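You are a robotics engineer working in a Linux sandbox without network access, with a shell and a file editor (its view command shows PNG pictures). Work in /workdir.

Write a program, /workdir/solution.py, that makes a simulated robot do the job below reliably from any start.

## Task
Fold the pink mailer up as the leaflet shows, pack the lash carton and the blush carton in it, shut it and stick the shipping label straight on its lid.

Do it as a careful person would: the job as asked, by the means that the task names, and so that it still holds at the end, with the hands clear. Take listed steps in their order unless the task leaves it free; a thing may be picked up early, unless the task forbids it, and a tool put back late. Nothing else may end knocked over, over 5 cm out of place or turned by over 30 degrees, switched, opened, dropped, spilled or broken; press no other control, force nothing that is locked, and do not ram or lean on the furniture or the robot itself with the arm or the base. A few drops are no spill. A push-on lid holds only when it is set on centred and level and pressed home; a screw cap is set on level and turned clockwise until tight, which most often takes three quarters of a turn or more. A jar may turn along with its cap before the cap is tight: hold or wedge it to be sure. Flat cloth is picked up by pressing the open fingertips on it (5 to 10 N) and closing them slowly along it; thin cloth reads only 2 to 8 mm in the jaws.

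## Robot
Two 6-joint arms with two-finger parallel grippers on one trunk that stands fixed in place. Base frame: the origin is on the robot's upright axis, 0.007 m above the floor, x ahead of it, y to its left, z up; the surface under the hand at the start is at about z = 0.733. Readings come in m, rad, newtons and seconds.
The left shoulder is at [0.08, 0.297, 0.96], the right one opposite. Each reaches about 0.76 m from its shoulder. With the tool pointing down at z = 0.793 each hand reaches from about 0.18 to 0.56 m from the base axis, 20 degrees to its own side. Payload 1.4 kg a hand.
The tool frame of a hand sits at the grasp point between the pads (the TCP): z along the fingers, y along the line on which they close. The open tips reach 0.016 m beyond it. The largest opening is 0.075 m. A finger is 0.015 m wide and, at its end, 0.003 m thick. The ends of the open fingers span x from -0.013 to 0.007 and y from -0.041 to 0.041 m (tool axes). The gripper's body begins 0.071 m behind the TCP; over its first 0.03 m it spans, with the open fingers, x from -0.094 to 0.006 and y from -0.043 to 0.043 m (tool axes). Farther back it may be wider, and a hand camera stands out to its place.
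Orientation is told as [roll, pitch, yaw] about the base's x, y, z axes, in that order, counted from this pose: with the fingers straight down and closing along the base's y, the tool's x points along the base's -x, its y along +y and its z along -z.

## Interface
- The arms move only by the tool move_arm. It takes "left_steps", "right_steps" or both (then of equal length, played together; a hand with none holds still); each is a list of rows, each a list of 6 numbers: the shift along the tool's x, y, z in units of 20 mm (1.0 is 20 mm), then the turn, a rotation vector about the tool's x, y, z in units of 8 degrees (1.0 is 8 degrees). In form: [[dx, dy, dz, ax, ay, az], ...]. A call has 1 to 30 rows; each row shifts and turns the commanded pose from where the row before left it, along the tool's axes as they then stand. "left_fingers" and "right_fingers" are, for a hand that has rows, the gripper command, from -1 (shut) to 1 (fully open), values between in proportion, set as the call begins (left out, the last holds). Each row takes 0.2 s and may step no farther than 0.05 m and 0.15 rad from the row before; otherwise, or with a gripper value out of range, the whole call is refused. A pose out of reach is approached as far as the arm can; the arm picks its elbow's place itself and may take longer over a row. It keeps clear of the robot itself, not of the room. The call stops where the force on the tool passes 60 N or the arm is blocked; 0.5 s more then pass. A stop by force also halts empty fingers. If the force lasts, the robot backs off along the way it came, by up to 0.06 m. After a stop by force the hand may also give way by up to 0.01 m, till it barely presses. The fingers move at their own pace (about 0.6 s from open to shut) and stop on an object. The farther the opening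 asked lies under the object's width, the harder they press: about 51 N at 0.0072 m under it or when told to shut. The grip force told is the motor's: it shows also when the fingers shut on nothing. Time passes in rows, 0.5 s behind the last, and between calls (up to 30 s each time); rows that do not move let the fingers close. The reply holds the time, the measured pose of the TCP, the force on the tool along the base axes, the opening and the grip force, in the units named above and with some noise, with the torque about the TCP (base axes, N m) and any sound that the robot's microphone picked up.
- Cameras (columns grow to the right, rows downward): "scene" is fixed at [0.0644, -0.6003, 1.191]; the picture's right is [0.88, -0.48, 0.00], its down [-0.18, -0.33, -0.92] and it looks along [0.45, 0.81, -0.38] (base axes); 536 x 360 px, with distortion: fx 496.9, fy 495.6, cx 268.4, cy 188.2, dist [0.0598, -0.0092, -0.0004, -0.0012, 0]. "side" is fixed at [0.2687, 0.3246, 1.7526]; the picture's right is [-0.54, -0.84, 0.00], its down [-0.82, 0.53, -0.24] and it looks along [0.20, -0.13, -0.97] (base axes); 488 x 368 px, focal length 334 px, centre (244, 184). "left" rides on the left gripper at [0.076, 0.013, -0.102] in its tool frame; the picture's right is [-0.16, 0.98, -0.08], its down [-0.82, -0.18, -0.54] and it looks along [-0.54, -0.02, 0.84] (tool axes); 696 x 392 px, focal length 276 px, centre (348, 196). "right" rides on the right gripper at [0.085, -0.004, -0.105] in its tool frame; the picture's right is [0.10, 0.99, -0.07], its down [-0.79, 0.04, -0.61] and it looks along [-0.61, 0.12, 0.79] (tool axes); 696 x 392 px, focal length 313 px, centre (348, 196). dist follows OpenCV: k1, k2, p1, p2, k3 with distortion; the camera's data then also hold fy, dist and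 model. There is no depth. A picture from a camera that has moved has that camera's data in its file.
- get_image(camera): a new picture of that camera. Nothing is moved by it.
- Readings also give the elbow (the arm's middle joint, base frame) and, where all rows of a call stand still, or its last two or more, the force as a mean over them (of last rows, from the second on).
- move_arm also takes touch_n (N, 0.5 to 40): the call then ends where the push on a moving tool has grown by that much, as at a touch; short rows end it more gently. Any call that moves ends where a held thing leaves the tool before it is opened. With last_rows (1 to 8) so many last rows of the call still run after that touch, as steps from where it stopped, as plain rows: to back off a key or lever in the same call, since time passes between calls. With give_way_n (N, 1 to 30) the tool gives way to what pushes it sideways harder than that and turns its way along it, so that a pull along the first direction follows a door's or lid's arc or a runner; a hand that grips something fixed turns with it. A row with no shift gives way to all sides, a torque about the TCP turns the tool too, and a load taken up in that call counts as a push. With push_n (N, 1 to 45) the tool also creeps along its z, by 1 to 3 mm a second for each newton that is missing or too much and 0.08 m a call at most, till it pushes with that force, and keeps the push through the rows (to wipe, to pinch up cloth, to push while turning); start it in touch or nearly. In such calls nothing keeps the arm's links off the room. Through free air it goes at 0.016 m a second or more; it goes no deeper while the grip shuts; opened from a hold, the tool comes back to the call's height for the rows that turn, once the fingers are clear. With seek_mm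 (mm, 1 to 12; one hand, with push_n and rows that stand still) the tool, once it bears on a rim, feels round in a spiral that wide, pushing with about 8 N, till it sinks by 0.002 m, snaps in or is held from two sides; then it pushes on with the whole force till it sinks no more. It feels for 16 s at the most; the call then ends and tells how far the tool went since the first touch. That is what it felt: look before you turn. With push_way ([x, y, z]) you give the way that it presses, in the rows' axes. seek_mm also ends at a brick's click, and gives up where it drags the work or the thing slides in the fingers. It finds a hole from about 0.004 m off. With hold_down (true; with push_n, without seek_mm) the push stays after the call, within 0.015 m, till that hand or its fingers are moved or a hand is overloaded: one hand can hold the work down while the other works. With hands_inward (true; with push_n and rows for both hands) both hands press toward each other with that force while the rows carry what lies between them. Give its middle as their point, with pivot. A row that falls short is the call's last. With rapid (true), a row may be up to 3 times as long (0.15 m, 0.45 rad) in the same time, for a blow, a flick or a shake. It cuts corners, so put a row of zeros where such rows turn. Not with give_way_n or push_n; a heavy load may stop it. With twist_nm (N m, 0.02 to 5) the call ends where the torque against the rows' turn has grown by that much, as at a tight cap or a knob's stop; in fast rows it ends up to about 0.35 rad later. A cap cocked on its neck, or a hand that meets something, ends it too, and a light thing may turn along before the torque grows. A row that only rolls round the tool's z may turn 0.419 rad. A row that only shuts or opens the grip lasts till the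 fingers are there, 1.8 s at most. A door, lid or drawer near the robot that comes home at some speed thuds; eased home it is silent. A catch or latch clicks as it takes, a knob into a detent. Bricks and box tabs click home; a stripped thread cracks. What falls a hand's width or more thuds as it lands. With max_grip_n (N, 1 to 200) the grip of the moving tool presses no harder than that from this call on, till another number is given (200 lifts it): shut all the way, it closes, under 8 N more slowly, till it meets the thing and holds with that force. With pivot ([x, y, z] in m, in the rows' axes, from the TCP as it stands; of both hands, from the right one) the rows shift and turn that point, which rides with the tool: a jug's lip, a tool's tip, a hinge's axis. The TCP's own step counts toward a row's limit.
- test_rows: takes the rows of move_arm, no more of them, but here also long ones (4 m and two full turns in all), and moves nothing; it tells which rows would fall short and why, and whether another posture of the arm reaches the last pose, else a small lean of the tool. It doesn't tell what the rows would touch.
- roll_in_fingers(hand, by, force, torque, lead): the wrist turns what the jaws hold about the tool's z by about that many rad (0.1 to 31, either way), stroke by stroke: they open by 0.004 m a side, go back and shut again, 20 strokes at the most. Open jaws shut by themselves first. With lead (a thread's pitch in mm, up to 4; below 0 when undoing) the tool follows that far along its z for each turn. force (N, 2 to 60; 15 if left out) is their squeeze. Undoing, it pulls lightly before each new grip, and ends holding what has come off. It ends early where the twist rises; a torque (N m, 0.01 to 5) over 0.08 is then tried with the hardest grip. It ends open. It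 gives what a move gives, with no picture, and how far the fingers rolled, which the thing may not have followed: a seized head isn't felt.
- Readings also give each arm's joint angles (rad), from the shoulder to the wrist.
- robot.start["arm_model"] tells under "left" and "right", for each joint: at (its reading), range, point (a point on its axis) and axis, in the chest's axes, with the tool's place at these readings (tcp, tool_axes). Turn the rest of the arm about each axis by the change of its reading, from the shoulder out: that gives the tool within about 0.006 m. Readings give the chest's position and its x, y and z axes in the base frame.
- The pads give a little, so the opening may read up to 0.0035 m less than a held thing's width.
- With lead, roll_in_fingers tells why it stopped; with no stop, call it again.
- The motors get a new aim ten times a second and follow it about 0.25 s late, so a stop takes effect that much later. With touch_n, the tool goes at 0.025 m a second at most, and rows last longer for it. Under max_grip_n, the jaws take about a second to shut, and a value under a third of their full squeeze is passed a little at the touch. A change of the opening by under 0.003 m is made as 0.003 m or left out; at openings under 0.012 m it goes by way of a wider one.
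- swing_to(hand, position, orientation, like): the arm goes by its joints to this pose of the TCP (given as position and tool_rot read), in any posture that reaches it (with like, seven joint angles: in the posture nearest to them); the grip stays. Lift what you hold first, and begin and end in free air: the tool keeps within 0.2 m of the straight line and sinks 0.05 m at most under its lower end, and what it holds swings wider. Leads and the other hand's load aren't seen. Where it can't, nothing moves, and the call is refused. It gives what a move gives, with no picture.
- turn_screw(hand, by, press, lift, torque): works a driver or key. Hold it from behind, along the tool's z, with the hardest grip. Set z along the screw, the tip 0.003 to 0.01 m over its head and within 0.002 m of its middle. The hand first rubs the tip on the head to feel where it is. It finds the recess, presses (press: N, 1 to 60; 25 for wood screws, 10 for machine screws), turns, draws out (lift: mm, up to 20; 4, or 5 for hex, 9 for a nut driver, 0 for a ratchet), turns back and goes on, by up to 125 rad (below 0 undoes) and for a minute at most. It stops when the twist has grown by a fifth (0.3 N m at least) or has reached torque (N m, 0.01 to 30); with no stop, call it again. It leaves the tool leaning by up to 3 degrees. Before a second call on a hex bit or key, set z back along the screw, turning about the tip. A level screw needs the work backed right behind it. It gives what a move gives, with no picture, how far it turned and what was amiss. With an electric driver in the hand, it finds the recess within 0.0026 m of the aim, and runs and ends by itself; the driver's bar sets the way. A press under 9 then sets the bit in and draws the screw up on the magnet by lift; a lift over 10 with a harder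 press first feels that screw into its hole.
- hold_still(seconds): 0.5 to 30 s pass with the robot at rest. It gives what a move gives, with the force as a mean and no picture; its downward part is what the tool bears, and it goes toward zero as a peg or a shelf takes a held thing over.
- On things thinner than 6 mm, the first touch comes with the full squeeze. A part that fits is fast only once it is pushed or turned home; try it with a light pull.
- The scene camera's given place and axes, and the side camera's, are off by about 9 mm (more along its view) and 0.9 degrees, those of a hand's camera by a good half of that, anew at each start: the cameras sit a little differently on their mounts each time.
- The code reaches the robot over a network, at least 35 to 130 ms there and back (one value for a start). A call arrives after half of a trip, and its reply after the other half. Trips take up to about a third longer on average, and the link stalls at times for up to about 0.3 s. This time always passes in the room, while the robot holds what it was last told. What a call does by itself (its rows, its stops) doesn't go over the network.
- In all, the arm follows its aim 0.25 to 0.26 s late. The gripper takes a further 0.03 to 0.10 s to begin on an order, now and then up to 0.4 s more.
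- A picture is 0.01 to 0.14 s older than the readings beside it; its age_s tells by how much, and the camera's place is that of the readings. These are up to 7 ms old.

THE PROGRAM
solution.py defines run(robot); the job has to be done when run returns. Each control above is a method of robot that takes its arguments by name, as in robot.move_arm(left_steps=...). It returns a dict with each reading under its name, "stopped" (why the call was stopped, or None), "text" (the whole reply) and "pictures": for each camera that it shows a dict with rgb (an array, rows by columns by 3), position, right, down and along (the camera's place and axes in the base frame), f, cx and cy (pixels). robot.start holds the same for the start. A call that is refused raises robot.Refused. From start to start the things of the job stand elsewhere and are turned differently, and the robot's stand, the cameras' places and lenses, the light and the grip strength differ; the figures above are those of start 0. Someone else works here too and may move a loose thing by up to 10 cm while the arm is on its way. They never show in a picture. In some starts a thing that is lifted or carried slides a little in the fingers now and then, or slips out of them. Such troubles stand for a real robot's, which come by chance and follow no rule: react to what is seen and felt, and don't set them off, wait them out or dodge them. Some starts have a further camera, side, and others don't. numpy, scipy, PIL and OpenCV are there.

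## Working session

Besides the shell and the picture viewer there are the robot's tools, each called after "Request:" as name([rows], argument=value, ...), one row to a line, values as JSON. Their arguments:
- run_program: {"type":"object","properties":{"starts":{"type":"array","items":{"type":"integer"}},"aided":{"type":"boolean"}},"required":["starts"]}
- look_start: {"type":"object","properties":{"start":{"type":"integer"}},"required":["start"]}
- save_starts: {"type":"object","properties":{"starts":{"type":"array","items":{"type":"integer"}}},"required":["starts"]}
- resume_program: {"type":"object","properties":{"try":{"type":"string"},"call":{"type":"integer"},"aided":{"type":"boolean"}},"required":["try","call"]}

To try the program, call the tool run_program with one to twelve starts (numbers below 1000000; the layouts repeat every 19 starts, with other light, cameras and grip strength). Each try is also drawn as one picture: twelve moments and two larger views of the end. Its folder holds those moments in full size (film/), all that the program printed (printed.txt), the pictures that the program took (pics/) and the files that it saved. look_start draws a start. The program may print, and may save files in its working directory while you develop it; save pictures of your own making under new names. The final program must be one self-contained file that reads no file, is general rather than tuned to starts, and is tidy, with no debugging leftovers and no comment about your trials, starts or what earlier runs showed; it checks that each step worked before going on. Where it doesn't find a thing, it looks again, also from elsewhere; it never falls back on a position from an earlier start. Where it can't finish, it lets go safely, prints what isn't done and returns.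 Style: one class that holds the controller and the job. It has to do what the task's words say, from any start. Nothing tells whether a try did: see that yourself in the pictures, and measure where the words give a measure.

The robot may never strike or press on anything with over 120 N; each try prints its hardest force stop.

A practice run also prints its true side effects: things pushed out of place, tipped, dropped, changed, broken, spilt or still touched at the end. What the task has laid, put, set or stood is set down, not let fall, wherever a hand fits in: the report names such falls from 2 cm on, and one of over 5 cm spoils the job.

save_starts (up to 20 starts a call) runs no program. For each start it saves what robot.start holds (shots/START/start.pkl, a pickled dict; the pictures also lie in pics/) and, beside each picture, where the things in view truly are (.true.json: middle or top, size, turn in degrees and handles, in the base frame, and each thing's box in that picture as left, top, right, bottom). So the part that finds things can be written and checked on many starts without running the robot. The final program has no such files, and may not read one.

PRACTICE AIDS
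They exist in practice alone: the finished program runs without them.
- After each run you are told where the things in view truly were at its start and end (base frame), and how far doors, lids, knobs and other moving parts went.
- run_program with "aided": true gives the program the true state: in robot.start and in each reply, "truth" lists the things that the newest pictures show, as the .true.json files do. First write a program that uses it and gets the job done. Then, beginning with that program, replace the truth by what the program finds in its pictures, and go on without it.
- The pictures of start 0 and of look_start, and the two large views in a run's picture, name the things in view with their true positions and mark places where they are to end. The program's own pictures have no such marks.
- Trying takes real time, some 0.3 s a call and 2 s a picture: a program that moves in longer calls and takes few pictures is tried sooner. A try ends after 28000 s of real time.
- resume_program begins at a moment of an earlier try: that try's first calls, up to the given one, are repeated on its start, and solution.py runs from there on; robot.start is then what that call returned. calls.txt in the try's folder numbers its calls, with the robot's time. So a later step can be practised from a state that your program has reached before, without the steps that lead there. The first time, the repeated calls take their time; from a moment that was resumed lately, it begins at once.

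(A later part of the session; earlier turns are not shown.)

```bash
cd /workdir && cp -r src src_v5 && python3 - <<'EOF'
import re
def sub(f,a,b,n=1):
    s=open(f).read(); assert s.count(a)>=1,(f,a); open(f,'w').write(s.replace(a,b) if n==0 else s.replace(a,b,n))
sub('src/a_head.py','import re\nfrom itertools','import re\nfrom contextlib import suppress\nfrom functools import partial\nfrom itertools')
sub('src/b_core.py','''        self.box = self.label = self.corner = None
        self.cartons, self.places = {}, {}
''','''        self.box = pose((400, 0, self.table))
        self.label = self.corner = None
        self.cartons, self.places, self.way_back = {}, {}, {}
        self.rolled = set()
''')
sub('src/a_head.py','def turn(axis, angle):','''def require(condition, trouble):
    if not condition:
        raise RuntimeError(trouble)


def turn(axis, angle):''')
sub('src/c_track.py',"O('eb', 2)","2")
sub('src/c_track.py','''    def locate(self, hands=(), expected=None):
        """Measures the mailer's pose and some creases, given with their expected angles, after hands have stood by.

        Where that doesn't explain the pictures, it searches widely and for all creases.
        """
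        if hands:
            self.move(fingers=dict.fromkeys(hands, 0), speed=220, **{hand: [self.stand_by(hand)] for hand in hands})
        self.angles.update(expected or {})
        views = [self.evidence(self.look(camera)) for camera in self.colours]
        doubt = self.fit_mailer(views, list(expected or {})); seen(self, doubt, expected)
        if doubt > 0.08:
            doubt = self.fit_mailer(views, self.loose_creases(), widely=True); seen(self, doubt, self.loose_creases())
        if doubt > 0.15:
            raise RuntimeError("the mailer was lost from sight")
''','''    def locate(self, hands, expected=()):
        """Lets hands stand by and measures the mailer's pose and some creases, given with their expected angles.

        Where that doesn't explain the pictures, it searches widely and for all creases.
        """
        self.move(fingers=dict.fromkeys(hands, 0), speed=220, **{hand: [self.stand_by(hand)] for hand in hands})
        self.angles.update(expected)
        loose = self.loose_creases()
        names = [name for name in loose if name in expected or (name in ("back", "lid") and self.angles["back"] > 50)]
        views = [self.evidence(self.look(camera)) for camera in self.colours]
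        doubt = self.fit_mailer(views, names); seen(self, doubt, names)
        if doubt > 0.08:
            doubt = self.fit_mailer(views, loose, widely=True); seen(self, doubt, loose)
        require(doubt < 0.15, "the mailer was lost from sight")
''')
# plan
sub('src/d_plan.py','''        for x in (425, 440, 455):''','''        self.places["lid"] = pose((30, 0, 0)) @ self.places["left"]
        for x in (425, 440, 455):''')
sub('src/d_plan.py','relocate(self)','self.locate(SIDE)')
# fold
sub('src/e_fold.py','''        return self.opening(hand)

''','''        return self.opening(hand)

    def grip_card(self, hand, name):
        require(1 < self.grip(hand) < 7, f"the {hand} hand missed the {name}")

''')
sub('src/e_fold.py','''                break
        else:
            raise RuntimeError("no ear")
''','''                break
            self.let_go("left", (-40, 0, 50))
            self.locate(["left"], {f"left {wall} ear": 0})
        else:
            raise RuntimeError(f"the {wall} wall's ear could not be pinched")
''')
sub('src/e_fold.py','''        self.grip("right"); status(self, "pinch", "right")
        self.move(fingers={"left": 26}, left=[ear(50, back=back) for back in (0, 0, 0, 50)]); status(self, "off", "left")
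        wall = lambda angle, press=0: self.on_front_wall("right", angle, (0, 0, -press), at=(-30, O('ay', -15), 0))
        self.move(right=[wall(70, 6)] + [wall(O('fw', 130), 6)] * 4, left''','''        self.grip_card("right", "front wall"); status(self, "pinch", "right")
        self.move(fingers={"left": 26}, left=[ear(50, back=back) for back in (0, 0, 0, 50)]); status(self, "off", "left")

    def take_front_wall(self, hand, point):
        """Pinches the front wall once it stands up; point gives the hand's path points for how far back it is."""
        self.move(fingers={hand: 42}, speed=200, **{hand: [self.aside(hand), point(back=66)]})
        self.move(**{hand: [point()]})
        self.grip_card(hand, "front wall"); status(self, "grip", hand)

    def crease_front_wall(self):
        """Bends the front wall well beyond upright with the right hand, so that it stays up."""
        wall = lambda angle, press=0: self.on_front_wall("right", angle, (0, 0, -press), at=(-30, -15, 0))
        self.move(right=[wall(70, 6)] + [wall(130, 6)] * 4, left''')
sub('src/e_fold.py','''        ear = self.take_ear("front", 0.45)
''','''        if not self.load["right"].any():
            self.hold_floor()
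        ear = self.take_ear("front", 0.45)
''')
sub('src/e_fold.py','''        self.box = self.box @ pose((0, -30, 0))
        self.move(fingers={"left": 72}, speed=200, right=[wall(46)],
                  left=[self.shifted("left", (-20, 0, 40)), low(-190, 170, 70), low(-175, 185, 14)]); status(self, "by", "left")
        self.move(speed=100, left=[low(-96, 190, 14)]); status(self, "in", "left")
        for front, lift, tilt, angle, dip, rake, gap, away in (
                (46, 5, 8, 36, -4, 27, 24, 0), (50, 10, 22, 55, 10, 22, 6, 0), (54, 15, 37, 74, 22, 15, 6, 15), (56, 15, 48, 90, 30, 11, 6, 15)):
''','''        swing = [(46, 5, 8, 36, -4, 27, 24, 0), (50, 10, 22, 55, 10, 22, 6, 0), (54, 15, 37, 74, 22, 15, 6, 15), (56, 15, 48, 90, 30, 11, 6, 15)]
        self.box = self.box @ pose((0, -30, 0))
        way = [low(-190, 170, 70), low(-175, 185, 14), low(-96, 190, 14)]
        if self.angles["back"] > 38:
            way, swing = [self.on_wing(self.angles["back"], self.angles["lid"], depth=depth, dip=10, rake=22) for depth in (-70, 0)], swing[2:]
        self.move(fingers={"left": 72}, speed=200, right=[wall(46)], left=[self.shifted("left", (-20, 0, 40))] + way[:-1]); status(self, "by", "left")
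        self.move(speed=100, left=way[-1:]); status(self, "in", "left")
        for front, lift, tilt, angle, dip, rake, gap, away in swing:
''')
sub('src/e_fold.py','self.grip("left"); status(self, "lid"','self.grip_card("left", "lid\'s wing"); status(self, "lid"')
sub('src/e_fold.py',"O('p1', 2), O('p2', 7)","2, 7")
sub('src/e_fold.py','''        angle = self.angles["front"]
        self.move(fingers={hand: 42}, speed=200, **{hand: [self.aside(hand), self.holding(hand, angle, back=66)]})
        self.move(**{hand: [self.holding(hand, angle)]})
        self.grip(hand); status(self, "grip", hand)
''','''        angle = self.angles["front"]
        self.take_front_wall(hand, partial(self.holding, hand, angle))
''')
sub('src/e_fold.py','''self.holding(hand, 90, 12.5)]}); status(self, "hold", hand)
''','''self.holding(hand, 90, 12.5)]}); status(self, "hold", hand)
        require(self.opening(hand) > 1, "the front wall slipped out of the jaws")
        self.angles["front"] = 90
''')
sub('src/e_fold.py','if self.angles[hand + " inner"] > 75 else','if hand in self.rolled else')
sub('src/e_fold.py','''        slack = 90 if self.angles[other + " inner"] > 60 else O('sl', 44)
''','''        slack, down = 90 if self.rolled else 44, (self.goal[other][0], self.load[other])
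        lifted = lambda lift: (down[0] @ invert(self.holding(other, 90)[0]) @ self.holding(other, slack, lift=lift)[0], SLACK)
''')
sub('src/e_fold.py','''        self.move(**{other: [self.holding(other, slack, lift=O('up', 42))]}); status''','''        self.move(**{other: [lifted(42)]})
        self.move(**{other: [lifted(42 - np.clip(self.lag(other)[2], -12, 0))]}); status''')
sub('src/e_fold.py','[self.holding(other, slack), self.holding(other, 90, 12.5)]','[lifted(0), down]')
sub('src/e_fold.py',"O('lf', 3.5), O('pl', 1.5)","3.5, 1.5")
sub('src/e_fold.py',"O('ry', -25)","-25")
sub('src/b_core.py',"O('tw', 1) * (self.opening(hand) > 1)","self.opening(hand) > 1")
sub('src/f_lid.py',"push * O('tp', 1)","push")
sub('src/f_lid.py',"-push * O('bp', 1)","-push")
sub('src/f_lid.py','''        self.grip(hand)
''','''        self.grip_card(hand, "tuck flap")
''')
sub('src/f_lid.py','''        self.angles.update(lid=0, tuck=44)
''','')
sub('src/f_lid.py','''for gap in (0, 70)]}); status(self, "off", hand)
''','''for gap in (0, 70)]}); status(self, "off", hand)
        self.move(speed=200, **{other: [self.shifted(other, by) for by in ((-40, 10, 0), (-90, 10, 100))]})
''')
# pack
sub('src/f_pack.py','''    def pick_carton(self, name):
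        """Lifts a carton a little off the table; gives the grasp, or None if the jaws don't hold it."""
        size = self.find_carton(name)[1]
        frame, grasp = self.choose_grasp(name)
        self.move(fingers={"left": min(75, size[1] + 24)}, speed=200, left=[self.on_carton(frame, grasp, up) for up in (50, 25)])
        self.settle("left", within=2); status(self, f"over {grasp}", "left")
        self.move(speed=80, left=[self.on_carton(frame, grasp)])
        self.grip("left", 8); status(self, "grip", "left")
        if not self.holds(name):
            self.move(fingers={"left": 75}, left=[self.on_carton(frame, grasp)] * 3)
        self.move(left=[self.on_carton(frame, grasp, 32)]); status(self, "up", "left")
        return grasp if self.holds(name) else None
''','''    def pick_carton(self, name, frame, grasp, above=50, play=24, lift=32):
        """Lifts a carton a little; gives the grasp as it came out, or None if the jaws don't hold it."""
        width = min(75, self.cartons[name][1][1] + play)
        self.move(fingers={"left": width}, speed=200, left=[self.on_carton(frame, grasp, up) for up in (above, 25)])
        self.settle("left", within=2); status(self, f"over {grasp}", "left")
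        self.move(speed=80, left=[self.on_carton(frame, grasp)])
        self.grip("left", 8); status(self, "grip", "left")
        grasp = grasp[0], carry(invert(frame), self.tip("left")[:3, 3])[0]
        if self.holds(name):
            self.way_back["left"] = [self.on_carton(frame, grasp, up) for up in (80, 0)]
            self.move(left=[self.on_carton(frame, grasp, lift)]); status(self, "up", "left")
        if self.holds(name):
            return grasp
        self.way_back.clear()
        self.move(fingers={"left": width}, left=[self.goal["left"]] * 3 + [self.on_carton(frame, grasp, above)])
        return None
''')
sub('src/f_pack.py','''                self.cartons[name] = (pose((*self.tip("left")[:2, 3], self.table)), self.cartons[name][1])
                return False
        self.move(speed=40, left=[self.on_carton(frame, grasp, 2), self.on_carton(frame, grasp, 0, 1)]); status(self, "down", "left")
''','''                self.cartons[name] = (pose((*self.tip("left")[:2, 3], self.table)), self.cartons[name][1])
                self.way_back.clear()
                return False
        self.move(speed=40, left=[self.on_carton(frame, grasp, 6)])
        self.settle("left", within=2)
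        self.move(speed=40, left=[self.on_carton(frame, grasp, 0, 1)]); status(self, "down", "left")
        self.way_back.clear()
''')
sub('src/f_pack.py','''            grasp = self.pick_carton(name)
            if grasp:''','''            self.find_carton(name)
            grasp = self.pick_carton(name, *self.choose_grasp(name))
            if grasp:''')
s=open('src/f_pack.py').read()
s=s[:s.index('    def pack_carton')]+'''    def slot(self, name):
        """A carton's frame in the tray: the two lie end to end across its middle, clear of the lid's wings and tuck flap."""
        x = self.cartons["blush"][1][0] / 2 + 1 if name == "lash" else -self.cartons["lash"][1][0] / 2 - 1
        return self.box @ pose((x, 2, CARD))

    def bring_carton(self, name):
        """Takes a carton from the table to its slot, or first to where it can be taken more steeply."""
        self.find_carton(name)
        grasp = self.pick_carton(name, *self.choose_grasp(name))
        if grasp and grasp[0] > 24:
            self.park_carton(name, grasp)
        elif grasp:
            way = [self.on_carton(self.box @ pose((x, -10, CARD)), grasp, up) for x, up in ((-220, 40), (-170, 78))]
            way += [self.on_carton(self.slot(name) @ pose((-7, 0, 0)), grasp, up) for up in (78, 6)]
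            self.set_carton_down(name, self.slot(name), grasp, way)

    def shift_carton(self, name):
        """Takes a carton that lies askew in the tray to its slot."""
        frame, size = self.cartons[name]
        yaw = yaw_of(self.box) + wrap(yaw_of(frame) - yaw_of(self.box), np.pi if name == "lash" else np.pi / 2)
        grasp = self.pick_carton(name, level_pose(*frame[:3, 3], yaw), (18, 8 - 0.55 * (size[0] - size[1])), 75, 16, 6)
        if grasp:
            self.set_carton_down(name, self.slot(name), grasp, [])

    def look_into_tray(self):
        """Notes the cartons that lie in the tray; gives for each how far it juts out toward a wing, the tuck flap or the other's slot."""
        self.move(speed=200, left=[self.shifted("left", (0, 0, max(0, 95 - self.place_of("left")[2])))])
        view, = self.look_from(left=self.near("left", (-25, 3, 120), (0, 0, -1), (-1, -1, 0)))
        juts = {}
        for name, side in zip(CARTONS, (1, -1)):
            frame, _ = self.measure_carton(view, name, self.box @ pose((0, 0, CARD))) or (BASE, None)
            if (np.abs(carry(invert(self.box), frame[:3, 3])[:2]) < (85, 50)).all():
                size = self.cartons[name][1]
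                corners = carry(invert(self.slot(name)) @ frame, np.c_[size * list(product((-0.5, 0.5), repeat=2)), np.zeros(4)])
                outward = side * corners[:, 0]
                juts[name] = max(outward.max() - size[0] / 2, -outward.min() - size[0] / 2 - 4, -corners[:, 1].min() - 42)
                self.cartons[name] = (frame, size); dprint(name, carry(invert(self.box), frame[:3, 3]), round(wrap(yaw_of(frame) - yaw_of(self.box), np.pi / 2) / DEG), size, _, juts[name])
        self.move(speed=220, left=[self.aside("left")]); cartons(self)
        return juts
'''
open('src/f_pack.py','w').write(s)
# label
sub('src/g_label.py','''        self.move(speed=60, right=[point(10, 70)])
''','''        self.way_back["right"] = [point(10, 70), point()]
        self.move(speed=60, right=[point(10, 70)])
''')
sub('src/g_label.py','''        self.look("left")
''','''        usual = self.tip("right") @ invert(self.on_label(BASE, -6, rake)[0])
        held = self.trace_label([self.look("left")], usual)
        require(held is not None, "the label was not seen in the jaws")
        slip = invert(held) @ usual; dprint('slip', slip[:2, 3], yaw_of(slip) / DEG); cartons(self)
        if np.linalg.norm(carry(slip, LABEL) - LABEL, axis=1).max() > 5:
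            lid = lid @ slip
            self.move(right=[point(-2, 40)])
            self.settle("right")
        self.way_back.clear()
''')
open('src/h_job.py','w').write('''
    # ---------------------------------------------------------------- the job, stage by stage

    def survey(self):
        self.look_round(self.calibrate())
        self.find_label()
        self.plan_places(); dprint({k: v[:2, 3].round().tolist() for k, v in self.places.items()}, self.corner[:2, 3])

    def lay_out(self):
        self.clear_room()
        self.locate(SIDE)
        self.bring_blank()

    def raise_walls(self):
        angles = self.angles
        if max(angles["front"], angles["back"]) < 12:
            self.bring_blank()
            self.bend_back_wall(self.places["walls"])
            self.locate(["left"], {"back": 22, "left back ear": 22})
            require(angles["back"] >= 12, "the back wall stayed flat")
        if angles["front"] < 20:
            self.raise_front_wall()
        else:
            self.take_front_wall("right", partial(self.on_front_wall, "right", max(40, angles["front"])))
        self.crease_front_wall()
        self.raise_back_wall()
        self.leave_front_wall("right")
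        self.locate(SIDE, {"front": 61, "back": 90, "lid": -32, "left back ear": -41, "right back ear": -41, "left front ear": 16})
        require(angles["front"] > 40 and angles["back"] > 70, "a wall sprang back too far")

    def build_side(self, hand):
        angles, outer, inner = self.angles, hand + " outer", hand + " inner"
        self.hold_front_wall(OTHER[hand], self.places[hand])
        self.locate([hand])
        if min(angles[outer], angles[inner]) < 70:
            for wall in ("back", "front") * 3:
                if angles[f"{hand} {wall} ear"] < 50:
                    self.fold_ear(hand, wall)
                    self.locate([hand], {f"{hand} {wall} ear": 85})
            require(min(angles[hand + " back ear"], angles[hand + " front ear"]) >= 50, "an ear sprang back too far")
            if not self.rolled:
                self.right_back_wall(hand)
            if angles[outer] < 28:
                self.lift_side(hand)
                self.locate([hand], {outer: 44})
                require(angles[outer] >= 28, "the outer wall stayed down")
            self.roll_side(hand)
            self.let_go(hand, (0, -20, 90), 40)
            self.locate([hand], {outer: 90, inner: 86})
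            require(min(angles[outer], angles[inner]) >= 70, "the inner wall did not lock")
        self.press_ridge(hand)
        self.leave_front_wall(OTHER[hand])
        self.locate(SIDE, {outer: 90, inner: 90})
        require(min(angles[outer], angles[inner]) >= 75, "the side came open again")
        loose = set(self.loose_creases()) | {hand + " top"}
        self.rolled.add(hand)
        angles.update(dict.fromkeys(loose - set(self.loose_creases()), 90))

    def pack(self):
        self.move(right=[self.near("right", (-260, -80, 150), slant(20, 25), slant(90, -120))])
        shifts = dict.fromkeys(CARTONS, 0)
        for _ in range(12):
            juts = self.look_into_tray()
            name = next((name for name in CARTONS if juts.get(name, np.inf) > 5 + 1.5 * shifts[name]), None)
            if name is None:
                return self.locate(SIDE)
            if name in juts:
                self.shift_carton(name)
                shifts[name] += 1
            else:
                self.bring_carton(name)
        raise RuntimeError("a carton is not in its place in the tray")

    def bend_flaps(self, hand):
        """Folds the lid's wing on a hand's side; the right hand then creases the tuck flap too."""
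        angles, wing = self.angles, hand + " wing"
        self.hold_front_wall(OTHER[hand], self.places["lid"] if hand == "left" else None)
        self.locate([hand])
        if angles[wing] < 70:
            if angles["lid"] < -12:
                self.raise_lid(hand)
                self.locate([hand], {"lid": 4})
            self.fold_wing(hand)
            self.locate([hand], {wing: 93})
            require(angles[wing] >= 70, "the wing sprang back too far")
        if hand == "right":
            self.fold_tuck(hand)
        self.leave_front_wall(OTHER[hand])
        self.locate(SIDE, {"lid": 0, "tuck": 44} if hand == "right" else ())
        require(hand == "left" or angles["tuck"] > 25, "the tuck flap sprang back too far")

    def shut(self):
        require(self.angles["lid"] < 25, "the lid stands half open")
        self.shut_lid("right")
        self.angles["tuck"] = 90
        self.locate(SIDE, {"lid": 90})
        require(self.angles["lid"] > 84, "the lid is not home")

    def stick_label(self):
        if not self.label_on_lid():
            self.lay_label(*self.take_label())
            require(self.label_on_lid(), "the label does not lie straight on the lid")

    def label_on_lid(self):
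        views = self.look_from(left=self.on_top(25, 0, 70))
        label = self.trace_label(views, self.box @ pose((0, 0, LID_TOP)), hidden=-99); cartons(self); dprint('on lid', label is not None and ((invert(self.box) @ label)[:2, 3], wrap(yaw_of(label) - yaw_of(self.box)) / DEG))
        self.move(speed=220, left=[self.stand_by("left")])
        return label is not None and abs(wrap(yaw_of(label) - yaw_of(self.box))) < 8 * DEG

    def back_off(self):
        """Puts back what a hand carries, lets go of the mailer and takes both hands clear."""
        for hand in sorted(SIDE, key=lambda name: -self.load[name][0, 2]):
            with suppress(RuntimeError):
                if hand in self.way_back:
                    self.move(speed=100, **{hand: self.rise(hand, 90) + self.way_back.pop(hand)})
            with suppress(RuntimeError):
                here = self.tip(hand)
                self.move(fingers={hand: min(75, self.opening(hand) + 30)}, **{hand: [(here, SLACK)] * 3})
                self.move(**{hand: [(here @ pose((0, 0, -45)), SLACK)]})
            with suppress(RuntimeError):
                self.move(**{hand: self.rise(hand)})
            with suppress(RuntimeError):
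                self.move(**{hand: [self.stand_by(hand)]})

    def stages(self):
        return {"finding the things": self.survey,
                "laying the blank out": self.lay_out,
                "raising the front and back walls": self.raise_walls,
                "folding the right side": partial(self.build_side, "right"),
                "folding the left side": partial(self.build_side, "left"),
                "packing the cartons": self.pack,
                "folding the left wing": partial(self.bend_flaps, "left"),
                "folding the right wing and the tuck flap": partial(self.bend_flaps, "right"),
                "shutting the lid": self.shut,
                "sticking the label on": self.stick_label}

    def attempt(self, name, stage):
        """Does a stage; after a trouble it backs off, sees how things stand and tries again. Tells whether it worked."""
        for tries in range(4):
            try:
                if tries and self.places:
                    self.locate(SIDE, self.angles)
                stage()
                return True
            except (RuntimeError, self.robot.Refused) as trouble:
                print(f"Trouble while {name}: {trouble}."); troubled(self)
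                self.back_off()
        return False

    def work(self):
        stages = self.stages()
        for index, (name, stage) in enumerate(stages.items()):
            if not self.attempt(name, stage):
                print("Not done: " + ", ".join(list(stages)[index:]) + ".")
                return
        print("The mailer is folded, packed, shut and labelled.")
''')
open('src/z_run.py','w').write('''

def run(robot):
    MailerJob(robot).work()
''')
EOF
cat >> dev/devlib.py <<'EOF'
def gauge(j):
    if not hasattr(j,'gauge'): j.gauge=j.box@invert(true_box(j.robot.T))
    return j.gauge
def seen(j,doubt,names):
    R=j.robot; nm=lambda k:''.join(w[0] for w in k.split())
    if 'pink mailer' not in R.T: return dprint(f'[{R.n} {j.reading["time"]}] seen {100*doubt:.0f}% {j.box[:2,3].round()} {yaw_of(j.box)/DEG+90:.0f}',*[f'{nm(k)}={j.angles[k]:.0f}' for k in names])
    A=true_angles(R.T); gauge(j); R.fresh=R.T
    status(j,f'seen {100*doubt:.0f}% '+' '.join(f'{nm(k)}{j.angles[k]-A.get(k,0):+.0f}' for k in names if abs(j.angles[k]-A.get(k,0))>3.5))
def troubled(j):
    dprint('TROUBLE',' <'.join(f'{f.name}:{f.lineno}' for f in traceback.extract_tb(sys.exc_info()[2])[:0:-1] if f.name not in('require','send','move')),str(sys.exc_info()[1])[:150])
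    j.robot.fails=getattr(j.robot,'fails',0)+1
    if j.robot.fails>=O('fails',5): raise Exception('too many')
_cartons=cartons
def cartons(j,rel=True):
    if 'pink mailer' in j.robot.T: gauge(j); _cartons(j,rel)
EOF
sed -i "s/    j.look('side' if 'side' in j.fixed_eye else 'scene')\n    for n in('lash//" dev/devlib.py
cat > dev/e30.py <<'EOF'
CORNER={1:(257,559,4),2:(385,634,-12),3:(213,540,9),6:(375,487,-11),8:(197,513,14),12:(463,549,-15),17:(404,635,-11),18:(397,494,-10)}
def fake(j):
    rng=np.random.default_rng(int(j.robot.opt.get('seed',0))); nz=O('noise',0)
    def fc(self,n):
        F=true_pose(self,n+' carton'); F[2,3]=self.table; self.look_from(left=self.pointing('left',F[:3,3],95)); self.cartons[n]=F,np.array(self.robot.T[n+' carton']['size'][:2])*1e3; return self.cartons[n]
    def mc(self,view,n,about):
        F=true_pose(self,n+' carton'); F[2,3]=about[2,3]; return F,self.cartons[n][1]
    def fm(self,views,names,widely=False):
        self.look('scene'); self.box=gauge(self)@true_box(self.robot.T)@level_pose(*rng.normal(0,1.7*nz,2),0,rng.normal(0,1.3*nz)*DEG); self.box[2,3]=self.table; A=true_angles(self.robot.T)
        if max(abs(A[k]-self.angles[k]) for k in self.loose_creases() if k not in names or k=='tuck')>40: names=self.loose_creases()
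        self.angles.update({k:A[k]+rng.normal(0,3*nz) for k in names})
        for h in SIDE:
            if h+' inner' in names: self.angles[h+' top']=self.angles[h+' inner']=(A[h+' top']+A[h+' inner'])/2
        return 0.
    M=MailerJob; M.find_carton=fc; M.measure_carton=mc; M.fit_mailer=fm; M.find_label=lambda s:s.look_from(right=s.pointing('right',s.label[:3,3],80))
    j.colours={}
    if j.corner is None:
        j.label=true_pose(j,'shipping label'); j.middle=np.clip(j.box[1,3],-100,100); x,y,a=CORNER.get(int(j.robot.opt.get('n',9)),(200,680,0)); j.corner=level_pose(x,y,j.table,a*DEG)
        for n in CARTONS: F=true_pose(j,n+' carton'); F[2,3]=j.table; j.cartons[n]=F,np.array(j.robot.T[n+' carton']['size'][:2])*1e3
        j.plan_places()
TAGS='cal placed walls rside lside packed wing1 tuck shut label'.split()
def experiment(j,tag):
    if j.robot.rep: fake(j); tag=tag or 'cal'
    todo=list(zip(TAGS,j.stages().items()))[:9 if j.robot.rep else 10]
    for t,(name,f) in todo[TAGS.index(tag)+1 if tag else 0:][:int(j.robot.opt.get('k',K))]:
        if not j.attempt(name,f): return dprint('FAILED',t)
        if 'pink mailer' in j.robot.T: gauge(j)
        keep(j,t)
    dprint('DONE',t)
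EOF
sed -i 's#dev/e10.py dev/chain.py#dev/e30.py#' b.sh m.sh; sed -n 165,200p rep.py; cat sw.py
```

```text
def trial(tag=None,**o):
    rep=Rep(**o); R=S.Rec(rep); j=S.MailerJob(R); R.job=j; R.rep=rep; R.opt=S.OPT=o
    if tag: b,d=pickle.load(open(f'/workdir/st/{tag}.pkl','rb')); rep.load(b); j.__dict__.update(d); R.upd(rep.reply())
    else: j.box=S.true_box(R.T); j.table=j.box[2,3]; j.gauge=np.eye(4); tag='cal'
    if o.get('err'):
        for h in S.SIDE: j.errors[h][9:12]=rep.rng.normal(0,o['err'],3)
    try: S.experiment(j,tag)
    except Exception: print(' <'.join(f'{f.name}:{f.lineno}' for f in traceback.extract_tb(sys.exc_info()[2])[:0:-1]),repr(sys.exc_info()[1]))
    return rep,j
if __name__=='__main__':
    o={a.split('=')[0]:float(a.split('=')[1]) for a in sys.argv[1:] if '=' in a}; t=time.time()
    rep,j=trial(*[a for a in sys.argv[1:] if '=' not in a],**o); print('took %.0f s'%(time.time()-t))
    if rep.film: sheet(rep.film,'/workdir/v/rep.png')
"""sw.py state 'regex' common... -- variant1 -- variant2 ; a variant is k=v words, values may be lists a,b"""
import sys,io,re,itertools,contextlib,multiprocessing as mp,rep
def one(a):
    tag,pat,o,lab=a; b=io.StringIO()
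    with contextlib.redirect_stdout(b): rep.trial(None if tag=='-' else tag,nokeep=1,**o)
    out=[]
    for l in b.getvalue().split('\n'):
        if re.search(pat,l) or 'Error' in l:
            l=re.sub(r'^\[.*?\] ','',l); l=re.sub(DROP,'',l); out.append(re.sub(' +',' ',l).replace('[ ','[').strip())
    return lab+' :: '+' ; '.join(out)
import os
DROP=os.environ.get('DROP',r' F\[.*?\]|\|.*| [lr](be|fe|iw|ow|wt|lw)=-?\d+')
if __name__=='__main__':
    tag,pat,*w=sys.argv[1:]; ks=[x.split('=') for x in w]; jobs=[]
    for c in itertools.product(*[v.split(',') for k,v in ks]):
        jobs.append((tag,pat,{k:float(x) for (k,v),x in zip(ks,c)},' '.join(x for (k,v),x in zip(ks,c) if ',' in v)))
    with mp.Pool(2) as p:
        for r in p.imap(one,jobs): print(r[:int(os.environ.get('W',220))])
```

```bash
cd /workdir && (./m.sh n=9 noise=1 > /tmp/a.txt; grep -E "seen|TROUBLE|Trouble|FAILED|DONE|Error|took|lash|blush" /tmp/a.txt | cut -c1-200)
```

```text
Traceback (most recent call last):
  File "/workdir/rep.py", line 4, in <module>
    sp=importlib.util.spec_from_file_location('S',os.environ.get('SOL','/workdir/solution.py')); S=importlib.util.module_from_spec(sp); sp.loader.exec_module(S)
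                                                                                                                                        ~~~~~~~~~~~~~~~~~~~~~^^^
  File "/workdir/solution.py", line 1907, in <module>
    _cartons=cartons
             ^^^^^^^
NameError: name 'cartons' is not defined
```

```bash
cd /workdir && python3 - <<'EOF'
s=open('dev/devlib.py').read()
s=s[:s.index('_cartons=cartons')]+'''def true_pose(j,n):
    t=j.robot.T[n]; return gauge(j)@level_pose(*np.array(t['centre'])*1e3,t['yaw']*DEG)
def cartons(j,rel=True):
    if 'pink mailer' not in j.robot.T: return
    for n in('lash carton','blush carton','shipping label'):
        F=(invert(gauge(j)@true_box(j.robot.T)) if rel else BASE)@true_pose(j,n); dprint('   ',n.split()[0],F[:3,3].round(),round(yaw_of(F)/DEG),j.robot.T[n]['tilt'],end='')
    dprint()
'''
open('dev/devlib.py','w').write(s)
EOF
cat > g.sh <<'EOF'
#!/bin/bash
grep -E "^##|seen|TROUBLE|FAILED|DONE|Error|took|lash|blush|slip|on lid|==|$1" | grep -v "^$" | sed -E 's/ F\[[^]]*\]//g; s/ \| .*//; s/ [rl](be|fe|iw|ow|wt)=(8[6-9]|9[0-4])//g' | tr -s ' ' | cut -c1-${W:-170} | sed -z 's/\n== state/ ==/g'
EOF
sed -i 's/|==|\$1"/|==${1:+|$1}"/' g.sh; chmod +x g.sh; ./m.sh n=9 noise=1 > /tmp/a.txt; ./g.sh < /tmp/a.txt
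```

```text
[5 6.2] grip l[1 0 1] w49.9 
[6 7.1] up l[ 0 0 -2] w49.9 
[9 11.4] down l[ 1 -1 1] w49.9 
[13 15.7] over (18, np.float64(-21.150000000000002)) l[1 0 1] w72.0 
[15 17.9] grip l[1 0 1] w47.9 
[16 18.8] up l[ 0 -1 -3] w48.0 
[19 22.7] down l[1 0 2] w48.0 
move_arm:148 <f:1808 <send:536 <move:520 <locate:992 <lay_out:1645 <attempt:1777 <experiment:1939 AttributeError("module 'S' has no attribute 'LOWB'")
took 2 s
```

```bash
cd /workdir && echo "LOWB=[]" >> dev/e30.py && sed -i 's/^grep -E "^##|seen|TROUBLE|FAILED|DONE|Error|took|lash|blush|/sed -E "s, \\\\| .*,," | grep -E "^##|seen|TROUBLE|FAILED|DONE|Error|took|lash |blush |/' g.sh && cat g.sh; ./m.sh n=9 noise=1 > /tmp/a.txt; ./g.sh < /tmp/a.txt
```

```text
#!/bin/bash
sed -E "s, \\| .*,," | grep -E "^##|seen|TROUBLE|FAILED|DONE|Error|took|lash |blush |slip|on lid|==${1:+|$1}" | grep -v "^$" | sed -E 's/ F\[[^]]*\]//g; s/ \| .*//; s/ [rl](be|fe|iw|ow|wt)=(8[6-9]|9[0-4])//g' | tr -s ' ' | cut -c1-${W:-170} | sed -z 's/\n== state/ ==/g'
[22 26.5] seen 0% box[-0 0 -0] -1
[29 35.1] seen 0% box[-0 1 -0] -0
[45 62.4] seen 0% b-4 box[-2 -2 -0] 1 bw=20 lbe=23
[78 122.3] seen 0% f-4 box[-0 4 -0] 0 bw=89 fw=62 lbe=9 lfe=15 llw=4 l=-22 rbe=-27
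[85 131.9] seen 0% box[ 0 -2 -0] 1 bw=84 fw=88 lbe=10 lfe=15 llw=3 l=-23 rbe=-27
[92 147.9] seen 0% box[-0 1 -0] 1 bw=66 fw=89 lbe=10 lfe=15 llw=3 l=-23 rbe=81
[99 159.1] seen 0% box[ 0 0 -0] -1 bw=67 fw=89 lbe=11 lfe=16 llw=3 l=-23 rbe=80 rfe=85
[114 183.5] seen 0% b-4 l+5 ro+4 box[ 0 -1 -0] -2 bw=82 fw=89 lbe=12 lfe=16 l=-23 rbe=81 rfe=85 row=46
[128 200.2] seen 0% b+4 l+6 ro+5 box[-1 -0 0] 0 bw=84 fw=90 lbe=12 lfe=16 l=-23
[138 215.7] seen 0% l-4 box[-1 2 0] 0 bw=84 fw=87 lbe=13 lfe=17 l=-23
[145 224.1] seen 0% box[-1 2 -0] 1 bw=83 fw=89 lbe=13 lfe=17 l=-24
[152 239.9] seen 0% box[ 2 -3 -0] 1 bw=83 fw=89 lfe=17 l=-23
[159 251.1] seen 0% l-7 box[-3 -2 -0] -1 bw=83 fw=89 lfe=85 l=-23
[170 267.1] seen 0% l+5 lo-4 box[-1 -2 0] 1 bw=83 fw=90 lfe=85 low=46 l=-23
[184 283.8] seen 0% l+6 box[ 1 -2 0] -0 bw=90 fw=90 l=-23
[194 299.3] seen 0% box[1 2 0] 2 bw=90 fw=90 l=-23
 lash [-426. -1. 9.] -67 0 blush [-461. 140. 9.] 21 0 shipping [250. 139. 75.] -36 0
lash [24.9 1.6 2.7] 0 [101. 48.] [101. 48.] -1.0261287051144308
 lash [24. -1. 12.] 178 0 blush [-461. 140. 9.] 21 0 shipping [249. 138. 75.] -36 0
lash [24.9 1.6 2.7] 0 [101. 48.] [101. 48.] -1.0924119374980918
blush [-52.4 1.2 2.7] 0 [50. 50.] [50. 50.] 1.0214838354082367
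 lash [24. -1. 12.] 178 0 blush [-53. 1. 12.] -91 0 shipping [250. 138. 75.] -36 0
[237 353.0] seen 0% l+5 box[ 1 -3 0] 0 bw=90 fw=90 l=-23
[244 360.4] seen 0% box[1 1 0] -0 bw=90 fw=91 l=-23
[249 372.4] seen 0% l-4 box[-0 1 0] 2 bw=90 fw=91 llw=4 l=6
[256 388.6] seen 0% box[-1 -2 0] 0 bw=90 fw=91 llw=96 l=3
[261 394.2] seen 0% l-7 box[2 1 0] -1 bw=90 fw=90 llw=95 l=3
[267 400.5] seen 0% box[-1 1 0] -0 bw=90 fw=90 llw=95 l=4
[274 416.7] seen 0% l+4 box[-0 -1 0] 1 bw=90 fw=90 llw=94 l=3 rlw=96
[284 434.2] seen 0% box[-1 -2 0] -1 bw=90 fw=90 llw=93 l=3 rlw=95 tf=45
[301 464.3] seen 0% l-4 box[2 0 0] 1 bw=90 fw=90 llw=92 l=92 rlw=93 tf=87
DONE shut
took 60 s
```

```bash
cd /workdir && ./b.sh 99
```

```text
(no output)
```

Request:
run_program(starts=[200,201], aided=true)

```text
start 200: the program ran to its end; ended at 164 s after 121 calls; force stops 0; side effects: none; picture: runs/095_start200/film.png
truly, at the start (base frame, m): pink mailer middle [0.301, 0.164, 0.749], turned -108.0 degrees; lash carton middle [0.575, 0.371, 0.756], turned 18.0 degrees; pink mailer inside top [0.305, 0.163, 0.751], turned -108.0 degrees; blush carton middle [0.356, 0.461, 0.757], turned -146.0 degrees; shipping label middle [0.512, -0.244, 0.823], turned -78.0 degrees; pink mailer right wall top middle [0.25, 0.007, 0.749], turned to 0.0 degrees (shut 90.0, open 0.0); pink mailer right outer wall middle [0.26, 0.04, 0.749], turned to -0.0 degrees (shut 90.0, open 0.0); pink mailer right inner wall middle [0.239, -0.025, 0.749], turned to 0.0 degrees (shut 90.0, open 0.0); pink mailer left inner wall middle [0.363, 0.353, 0.749], turned to 0.0 degrees (shut 90.0, open 0.0); pink mailer right back ear middle [0.346, 0.023, 0.749], turned to 0.0 degrees (shut 90.0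, open 0.0); pink mailer left wall top middle [0.352, 0.321, 0.749], turned to 0.0 degrees (shut 90.0, open 0.0); pink mailer left outer wall middle [0.341, 0.288, 0.749], turned to -0.0 degrees (shut 90.0, open 0.0); pink mailer left front ear middle [0.256, 0.305, 0.749], turned to -0.0 degrees (shut 90.0, open 0.0); pink mailer right front ear middle [0.181, 0.077, 0.749], turned to -0.0 degrees (shut 90.0, open 0.0); pink mailer right lid wing middle [0.433, 0.005, 0.749], turned to 0.0 degrees (shut 90.0, open 0.0); pink mailer back wall middle [0.385, 0.137, 0.749], turned to -0.0 degrees (shut 90.0, open 0.0)
truly, at the end (base frame, m): pink mailer middle [0.429, 0.106, 0.749], turned -86.0 degrees; lash carton middle [0.544, 0.475, 0.756], turned 20.0 degrees; pink mailer inside top [0.433, 0.106, 0.751], turned -86.0 degrees; blush carton middle [0.356, 0.461, 0.757], turned -146.0 degrees; shipping label middle [0.512, -0.244, 0.823], turned -78.0 degrees; pink mailer left lid wing middle [0.539, 0.223, 0.85], turned to 6.1 degrees (shut 90.0, open 0.0); pink mailer left inner wall middle [0.417, 0.305, 0.751], turned to 1.1 degrees (shut 90.0, open 0.0); pink mailer right inner wall middle [0.441, -0.093, 0.751], turned to 0.2 degrees (shut 90.0, open 0.0); pink mailer left wall top middle [0.419, 0.27, 0.749], turned to 1.0 degrees (shut 90.0, open 0.0); pink mailer left back ear middle [0.49, 0.229, 0.778], turned to 17.6 degrees (shut 90.0, open 0.0); pink mailer right wall top middle [0.439, -0.059, 0.75], turned to 1.1 degrees (shut 90.0, open 0.0); pink mailer right front ear middle [0.365, -0.018, 0.775], turned to -1.4 degrees (shut 90.0, open 0.0); pink mailer left front ear middle [0.358, 0.22, 0.78], turned to 18.4 degrees (shut 90.0, open 0.0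); pink mailer left outer wall middle [0.421, 0.236, 0.749], turned to -0.0 degrees (shut 90.0, open 0.0); pink mailer right outer wall middle [0.437, -0.024, 0.75], turned to 0.4 degrees (shut 90.0, open 0.0); pink mailer right lid wing middle [0.554, 0.003, 0.849], turned to 0.0 degrees (shut 90.0, open 0.0)
truly, parts that move: pink mailer right wall top turns from 90 (shut) to 0 (open) degrees: 0 at the start, 0 to 1.2 on the way, 1.1 at the end; pink mailer right outer wall turns from 90 (shut) to 0 (open) degrees: -0 at the start, -0.1 to 2 on the way, 0.4 at the end; pink mailer right inner wall turns from 90 (shut) to 0 (open) degrees: 0 at the start, 0 to 0.2 on the way, 0.2 at the end; pink mailer left inner wall turns from 90 (shut) to 0 (open) degrees: 0 at the start, 0 to 2.5 on the way, 1.1 at the end; pink mailer right back ear turns from 90 (shut) to 0 (open) degrees: 0 at the start, 0 to 0.3 on the way, 0.3 at the end; pink mailer left wall top turns from 90 (shut) to 0 (open) degrees: 0 at the start, 0 to 6.4 on the way, 1 at the end; pink mailer left outer wall turns from 90 (shut) to 0 (open) degrees: -0 at the start, -11.7 to 1.1 on the way, -0 at the end; pink mailer left front ear turns from 90 (shut) to 0 (open) degrees: -0 at the start, -0 to 41.7 on the way, 18.4 at the end
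Trouble while raising the front and back walls: a wall sprang back too far.

start 201: the program ran to its end; ended at 185 s after 126 calls; force stops 0; side effects: none; picture: runs/095_start201/film.png
truly, at the start (base frame, m): pink mailer middle [0.342, 0.224, 0.747], turned -103.0 degrees; lash carton middle [0.593, 0.473, 0.754], turned 39.0 degrees; pink mailer inside top [0.346, 0.223, 0.749], turned -103.0 degrees; blush carton middle [0.294, 0.443, 0.754], turned 48.0 degrees; shipping label middle [0.499, -0.273, 0.821], turned -63.0 degrees; pink mailer right inner wall middle [0.299, 0.03, 0.747], turned to 0.0 degrees (shut 90.0, open 0.0); pink mailer left wall top middle [0.378, 0.385, 0.747], turned to 0.0 degrees (shut 90.0, open 0.0); pink mailer right wall top middle [0.306, 0.063, 0.747], turned to 0.0 degrees (shut 90.0, open 0.0); pink mailer left inner wall middle [0.385, 0.419, 0.747], turned to 0.0 degrees (shut 90.0, open 0.0); pink mailer left outer wall middle [0.37, 0.351, 0.747], turned to -0.0 degrees (shut 90.0, open 0.0); pink mailer left front ear middle [0.284, 0.36, 0.747], turned to -0.0 degrees (shut 90.0, open 0.0); pink mailer right outer wall middle [0.314, 0.097, 0.747], turned to -0.0 degrees (shut 90.0, open 0.0); pink mailer right front ear middle [0.231, 0.126, 0.747], turned to -0.0 degrees (shut 90.0, open 0.0); pink mailer right back ear middle [0.401, 0.088, 0.747], turned to 0.0 degrees (shut 90.0, open 0.0); pink mailer left back ear middle [0.453, 0.323, 0.747], turned to 0.0 degrees (shut 90.0, open 0.0); pink mailer front wall middle [0.256, 0.243, 0.747], turned to 0.0 degrees (shut 90.0, open 0.0)
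truly, at the end (base frame, m): pink mailer middle [0.426, 0.082, 0.747], turned -86.0 degrees; lash carton middle [0.593, 0.473, 0.754], turned 39.0 degrees; pink mailer inside top [0.43, 0.083, 0.749], turned -86.0 degrees; blush carton middle [0.304, 0.537, 0.754], turned 135.0 degrees; shipping label middle [0.499, -0.273, 0.821], turned -63.0 degrees; pink mailer left inner wall middle [0.413, 0.281, 0.749], turned to 1.1 degrees (shut 90.0, open 0.0); pink mailer left lid wing middle [0.542, 0.2, 0.844], turned to 6.7 degrees (shut 90.0, open 0.0); pink mailer right inner wall middle [0.439, -0.116, 0.749], turned to 0.0 degrees (shut 90.0, open 0.0); pink mailer left wall top middle [0.415, 0.247, 0.747], turned to 1.2 degrees (shut 90.0, open 0.0); pink mailer left back ear middle [0.487, 0.205, 0.776], turned to 20.0 degrees (shut 90.0, open 0.0); pink mailer right wall top middle [0.436, -0.082, 0.748], turned to 1.2 degrees (shut 90.0, open 0.0); pink mailer right front ear middle [0.362, -0.042, 0.773], turned to -1.4 degrees (shut 90.0, open 0.0); pink mailer left front ear middle [0.354, 0.197, 0.777], turned to 17.8 degrees (shut 90.0, open 0.0); pink mailer left outer wall middle [0.417, 0.212, 0.747], turned to 0.1 degrees (shut 90.0, open 0.0); pink mailer right outer wall middle [0.434, -0.047, 0.747], turned to 0.3 degrees (shut 90.0, open 0.0); pink mailer right lid wing middle [0.559, -0.02, 0.843], turned to 0.0 degrees (shut 90.0, open 0.0)
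truly, parts that move: pink mailer right inner wall turns from 90 (shut) to 0 (open) degrees: 0 at the start, 0 to 0 on the way, 0 at the end; pink mailer left wall top turns from 90 (shut) to 0 (open) degrees: 0 at the start, 0 to 5.8 on the way, 1.2 at the end; pink mailer right wall top turns from 90 (shut) to 0 (open) degrees: 0 at the start, 0 to 1.3 on the way, 1.2 at the end; pink mailer left inner wall turns from 90 (shut) to 0 (open) degrees: 0 at the start, 0 to 3 on the way, 1.1 at the end; pink mailer left outer wall turns from 90 (shut) to 0 (open) degrees: -0 at the start, -11.8 to 0.3 on the way, 0.1 at the end; pink mailer left front ear turns from 90 (shut) to 0 (open) degrees: -0 at the start, -0 to 41.4 on the way, 17.8 at the end; pink mailer right outer wall turns from 90 (shut) to 0 (open) degrees: -0 at the start, -0 to 2.1 on the way, 0.3 at the end; pink mailer right front ear turns from 90 (shut) to 0 (open) degrees: -0 at the start, -2 to -0 on the way, -1.4 at the end
Trouble while raising the front and back walls: a wall sprang back too far.
```

```bash
cd /workdir && ./last.sh | ./g.sh
```

```text
## runs/095_start200 == 32 cal
[51 51.1] seen 1% box[1 0 0] -0 
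[63 64.0] seen 2% box[-2 -1 0] -0  == 63 placed
[85 97.2] seen 2% box[-1 1 0] 0 bw=23 lbe=21
[121 163.4] seen 2% b+4 l-7 box[-2 -1 0] -0 bw=55 fw=61 lbe=18 lfe=18 llw=6 l=10
TROUBLE raise_walls:1663 a wall sprang back too far
troubled:1905 <attempt:1780 <experiment:1939 TypeError("unsupported operand type(s) for +: 'function' and 'int'")
## runs/095_start201 == 32 cal
[59 70.5] seen 2% box[2 1 0] 0 
[70 83.4] seen 1% box[ 0 -2 0] -0  == 70 placed
[90 116.5] seen 2% box[ 1 -2 0] -0 bw=27 lbe=21
[126 184.7] seen 2% l-5 box[-0 -1 0] 0 bw=53 fw=61 lbe=20 lfe=18 llw=7 l=6
TROUBLE raise_walls:1663 a wall sprang back too far
troubled:1905 <attempt:1780 <experiment:1939 TypeError("unsupported operand type(s) for +: 'function' and 'int'")
```

```bash
cd /workdir && sed -i "s/j.robot.fails=getattr(j.robot,'fails',0)+1/j.robot.fails=j.robot.__dict__.get('fails',0)+1/" dev/devlib.py; sed -n '/\] bent/,$p' runs/095_start200/out.txt | ./f.sh | cut -c1-150; echo; sed -n '/\] bent/,/== state.*back/p' runs/093_start22/out.txt | ./f.sh | cut -c1-150; diff <(sed -n '/def raise_back_wall/,/def holding/p' src/e_fold.py) <(sed -n '/def raise_back_wall/,/def holding/p' runs/093_start22/solution.py)
```

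```text
[98 123.9] bent r[-1 0 3] w2.4 box[-3 4 6] 0 tilt3 bw=22 fw=122 low=-12 lwt=6 BENT{'r': 7}
[100 129.7] by l[-5 9 -5] w71.7 box[-3 4 0] 0 bw=20 fw=46 BENT{'l': 6}
[101 131.1] in l[-2 7 -8] w71.7 box[-3 4 0] 0 bw=20 fw=46 BENT{'l': 5}
[102 133.0] swung l[ 1 9 -3] w28.1 r[-1 0 -5] w2.0 box[-5 -2 11] 0 tilt11 bw=27 fw=57 llw=8
[103 134.2] swung l[ 1 3 -6] w8.3 r[-3 -2 -3] w2.0 box[ -6 -10 30] 0 tilt24 bw=28 fw=73 llw=14
[104 135.5] swung l[-6 5 -9] w8.2 r[-5 -3 -2] w2.0 box[ -8 -21 49] 1 tilt39 bw=30 fw=92 llw=10
[105 136.7] swung l[-5 7 -7] w8.2 r[-2 -4 -1] w2.0 box[ -5 -28 58] 0 tilt49 bw=35 fw=105 llw=8
[106 137.8] lid l[-4 5 -8] w2.0 r[-3 -3 0] w2.0 box[ -6 -27 58] 0 tilt48 bw=36 fw=103 llw=11 l=6
[107 139.8] bend (124, 0, 4.5, 1.5) l[2 5 5] w2.0 r[ 11 5 -10] w2.2 box[ 5 -12 39] 1 tilt2 bw=123 fw=67 llw=9 low=-12
[108 140.8] bend (130, -12, 2, 7) l[-2 12 6] w2.0 r[ 4 -14 0] w2.0 box[ -0 -16 0] 2 fw=65 llw=9 l=23
[109 142.0] bend (140, -42, 0, 13) l[-2 26 13] w2.0 r[ 3 -15 0] w2.0 box[ -0 -16 0] 2 fw=65 llw=9 l=20
[110 143.2] bend (148, -50, 0, 26) l[-4 32 17] w2.0 r[ 3 -14 0] w2.0 box[ -0 -16 0] 2 fw=65 llw=9 l=23
[111 152.8] held l[-3 33 17] w2.2 r[ 3 -14 0] w2.0 box[ -0 -16 0] 2 fw=65 llw=8 l=25
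[112 154.8] bend (100, -26, 0.5, 0) l[-4 8 -8] w2.0 r[ 4 -12 1] w2.0 box[ -1 -15 2] 2 tilt2 bw=66 fw=66 llw=9 l=9
[113 156.2] off l[-6 8 -5] w40.1 box[ -1 -15 0] 2 bw=56 fw=64 llw=6 l=10
TROUBLE raise_walls:1663 a wall sprang back too far
troubled:1905 <attempt:1780 <experiment:1939 TypeError("unsupported operand type(s) for +: 'function' and 'int'")

[97 113.0] bent r[-7 6 2] w2.2 box[-7 9 2] 0 tilt1 bw=22 fw=125 lfe=8 low=-5 BENT{'r': 2}
== state 98 front
[99 118.5] by l[-2 0 -4] w72.6 box[1 1 0] 0 bw=21 fw=46
[100 119.9] in l[ 0 -3 -8] w72.6 box[1 1 0] 0 bw=21 fw=46
[101 121.7] swung l[ 4 1 -2] w26.9 r[ 0 -3 -3] w2.2 box[ 0 -5 12] 0 tilt12 bw=28 fw=58 llw=8
[102 123.4] swung l[ 2 -5 -7] w9.0 r[-3 -4 -2] w2.2 box[ -4 -13 32] 1 tilt26 bw=27 fw=75 llw=12
[103 124.6] swung l[ 0 -3 -7] w9.0 r[-2 -5 -3] w2.2 box[ -3 -24 49] 0 tilt41 bw=30 fw=95 llw=10
[104 125.8] swung l[-1 -2 -8] w9.0 r[ 0 -6 -2] w2.2 box[ -2 -33 56] 1 tilt51 bw=34 fw=107 llw=8
[105 126.9] lid l[-1 -2 -8] w2.2 r[-1 -6 -2] w2.2 box[ -2 -33 56] 1 tilt51 bw=35 fw=107 llw=10
[106 129.0] bend (124, 0, 4.5, 1.5) l[ 3 -4 -2] w2.2 r[ 10 -5 -11] w2.2 box[ 6 -21 36] 2 tilt3 bw=127 fw=66 llw=6 low=-7 l=-3
[107 130.0] bend (130, -12, 2, 7) l[-1 -4 -4] w2.2 r[ 0 -5 0] w2.2 box[-3 -8 0] 2 bw=128 fw=63 llw=9 l=-10
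[108 131.2] bend (140, -42, 0, 13) l[-2 -3 -3] w2.2 r[-2 -6 0] w2.2 box[-2 -6 0] 1 bw=136 fw=63 llw=9 l=-39
[109 132.4] bend (148, -50, 0, 26) l[ 0 -4 -3] w2.2 r[-2 -5 0] w2.2 box[-2 -6 0] 1 bw=142 fw=63 lbe=-9 llw=9 l=-45
[110 141.9] held l[ 0 -10 -19] w2.2 r[-2 -5 0] w2.2 box[-2 -6 0] 1 bw=162 fw=63 lbe=-77 llw=9 l=-67
[111 143.9] bend (100, -26, 0.5, 0) l[-2 -7 -7] w2.2 r[-1 -3 0] w2.2 box[-1 -3 0] 1 bw=102 fw=62 lbe=-40 llw=10 l=-30
[112 145.6] off l[-1 2 -3] w40.0 box[-1 -3 0] 1 bw=91 fw=62 lbe=-40 llw=6 l=-30 rbe=-40
== state 120 back
5d4
<         swing = [(46, 5, 8, 36, -4, 27, 24, 0), (50, 10, 22, 55, 10, 22, 6, 0), (54, 15, 37, 74, 22, 15, 6, 15), (56, 15, 48, 90, 30, 11, 6, 15)]
7,12c6,10
<         way = [low(-190, 170, 70), low(-175, 185, 14), low(-96, 190, 14)]
<         if self.angles["back"] > 38:
<             way, swing = [self.on_wing(self.angles["back"], self.angles["lid"], depth=depth, dip=10, rake=22) for depth in (-70, 0)], swing[2:]
<         self.move(fingers={"left": 72}, speed=200, right=[wall(46)], left=[self.shifted("left", (-20, 0, 40))] + way[:-1]); status(self, "by", "left")
<         self.move(speed=100, left=way[-1:]); status(self, "in", "left")
<         for front, lift, tilt, angle, dip, rake, gap, away in swing:
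---
>         self.move(fingers={"left": 72}, speed=200, right=[wall(46)],
>                   left=[self.shifted("left", (-20, 0, 40)), low(-190, 170, 70), low(-175, 185, 14)]); status(self, "by", "left")
>         self.move(speed=100, left=[low(-96, 190, 14)]); status(self, "in", "left")
>         for front, lift, tilt, angle, dip, rake, gap, away in (
>                 (46, 5, 8, 36, -4, 27, 24, 0), (50, 10, 22, 55, 10, 22, 6, 0), (54, 15, 37, 74, 22, 15, 6, 15), (56, 15, 48, 90, 30, 11, 6, 15)):
16c14
<         self.grip_card("left", "lid's wing"); status(self, "lid", "left", "right")
---
>         self.grip("left"); status(self, "lid", "left", "right")
29c27
<         bend((62, 0, 0, 130, -12, 2, 7))
---
>         bend((62, 0, 0, 130, -12, O('p1', 2), O('p2', 7)))
```

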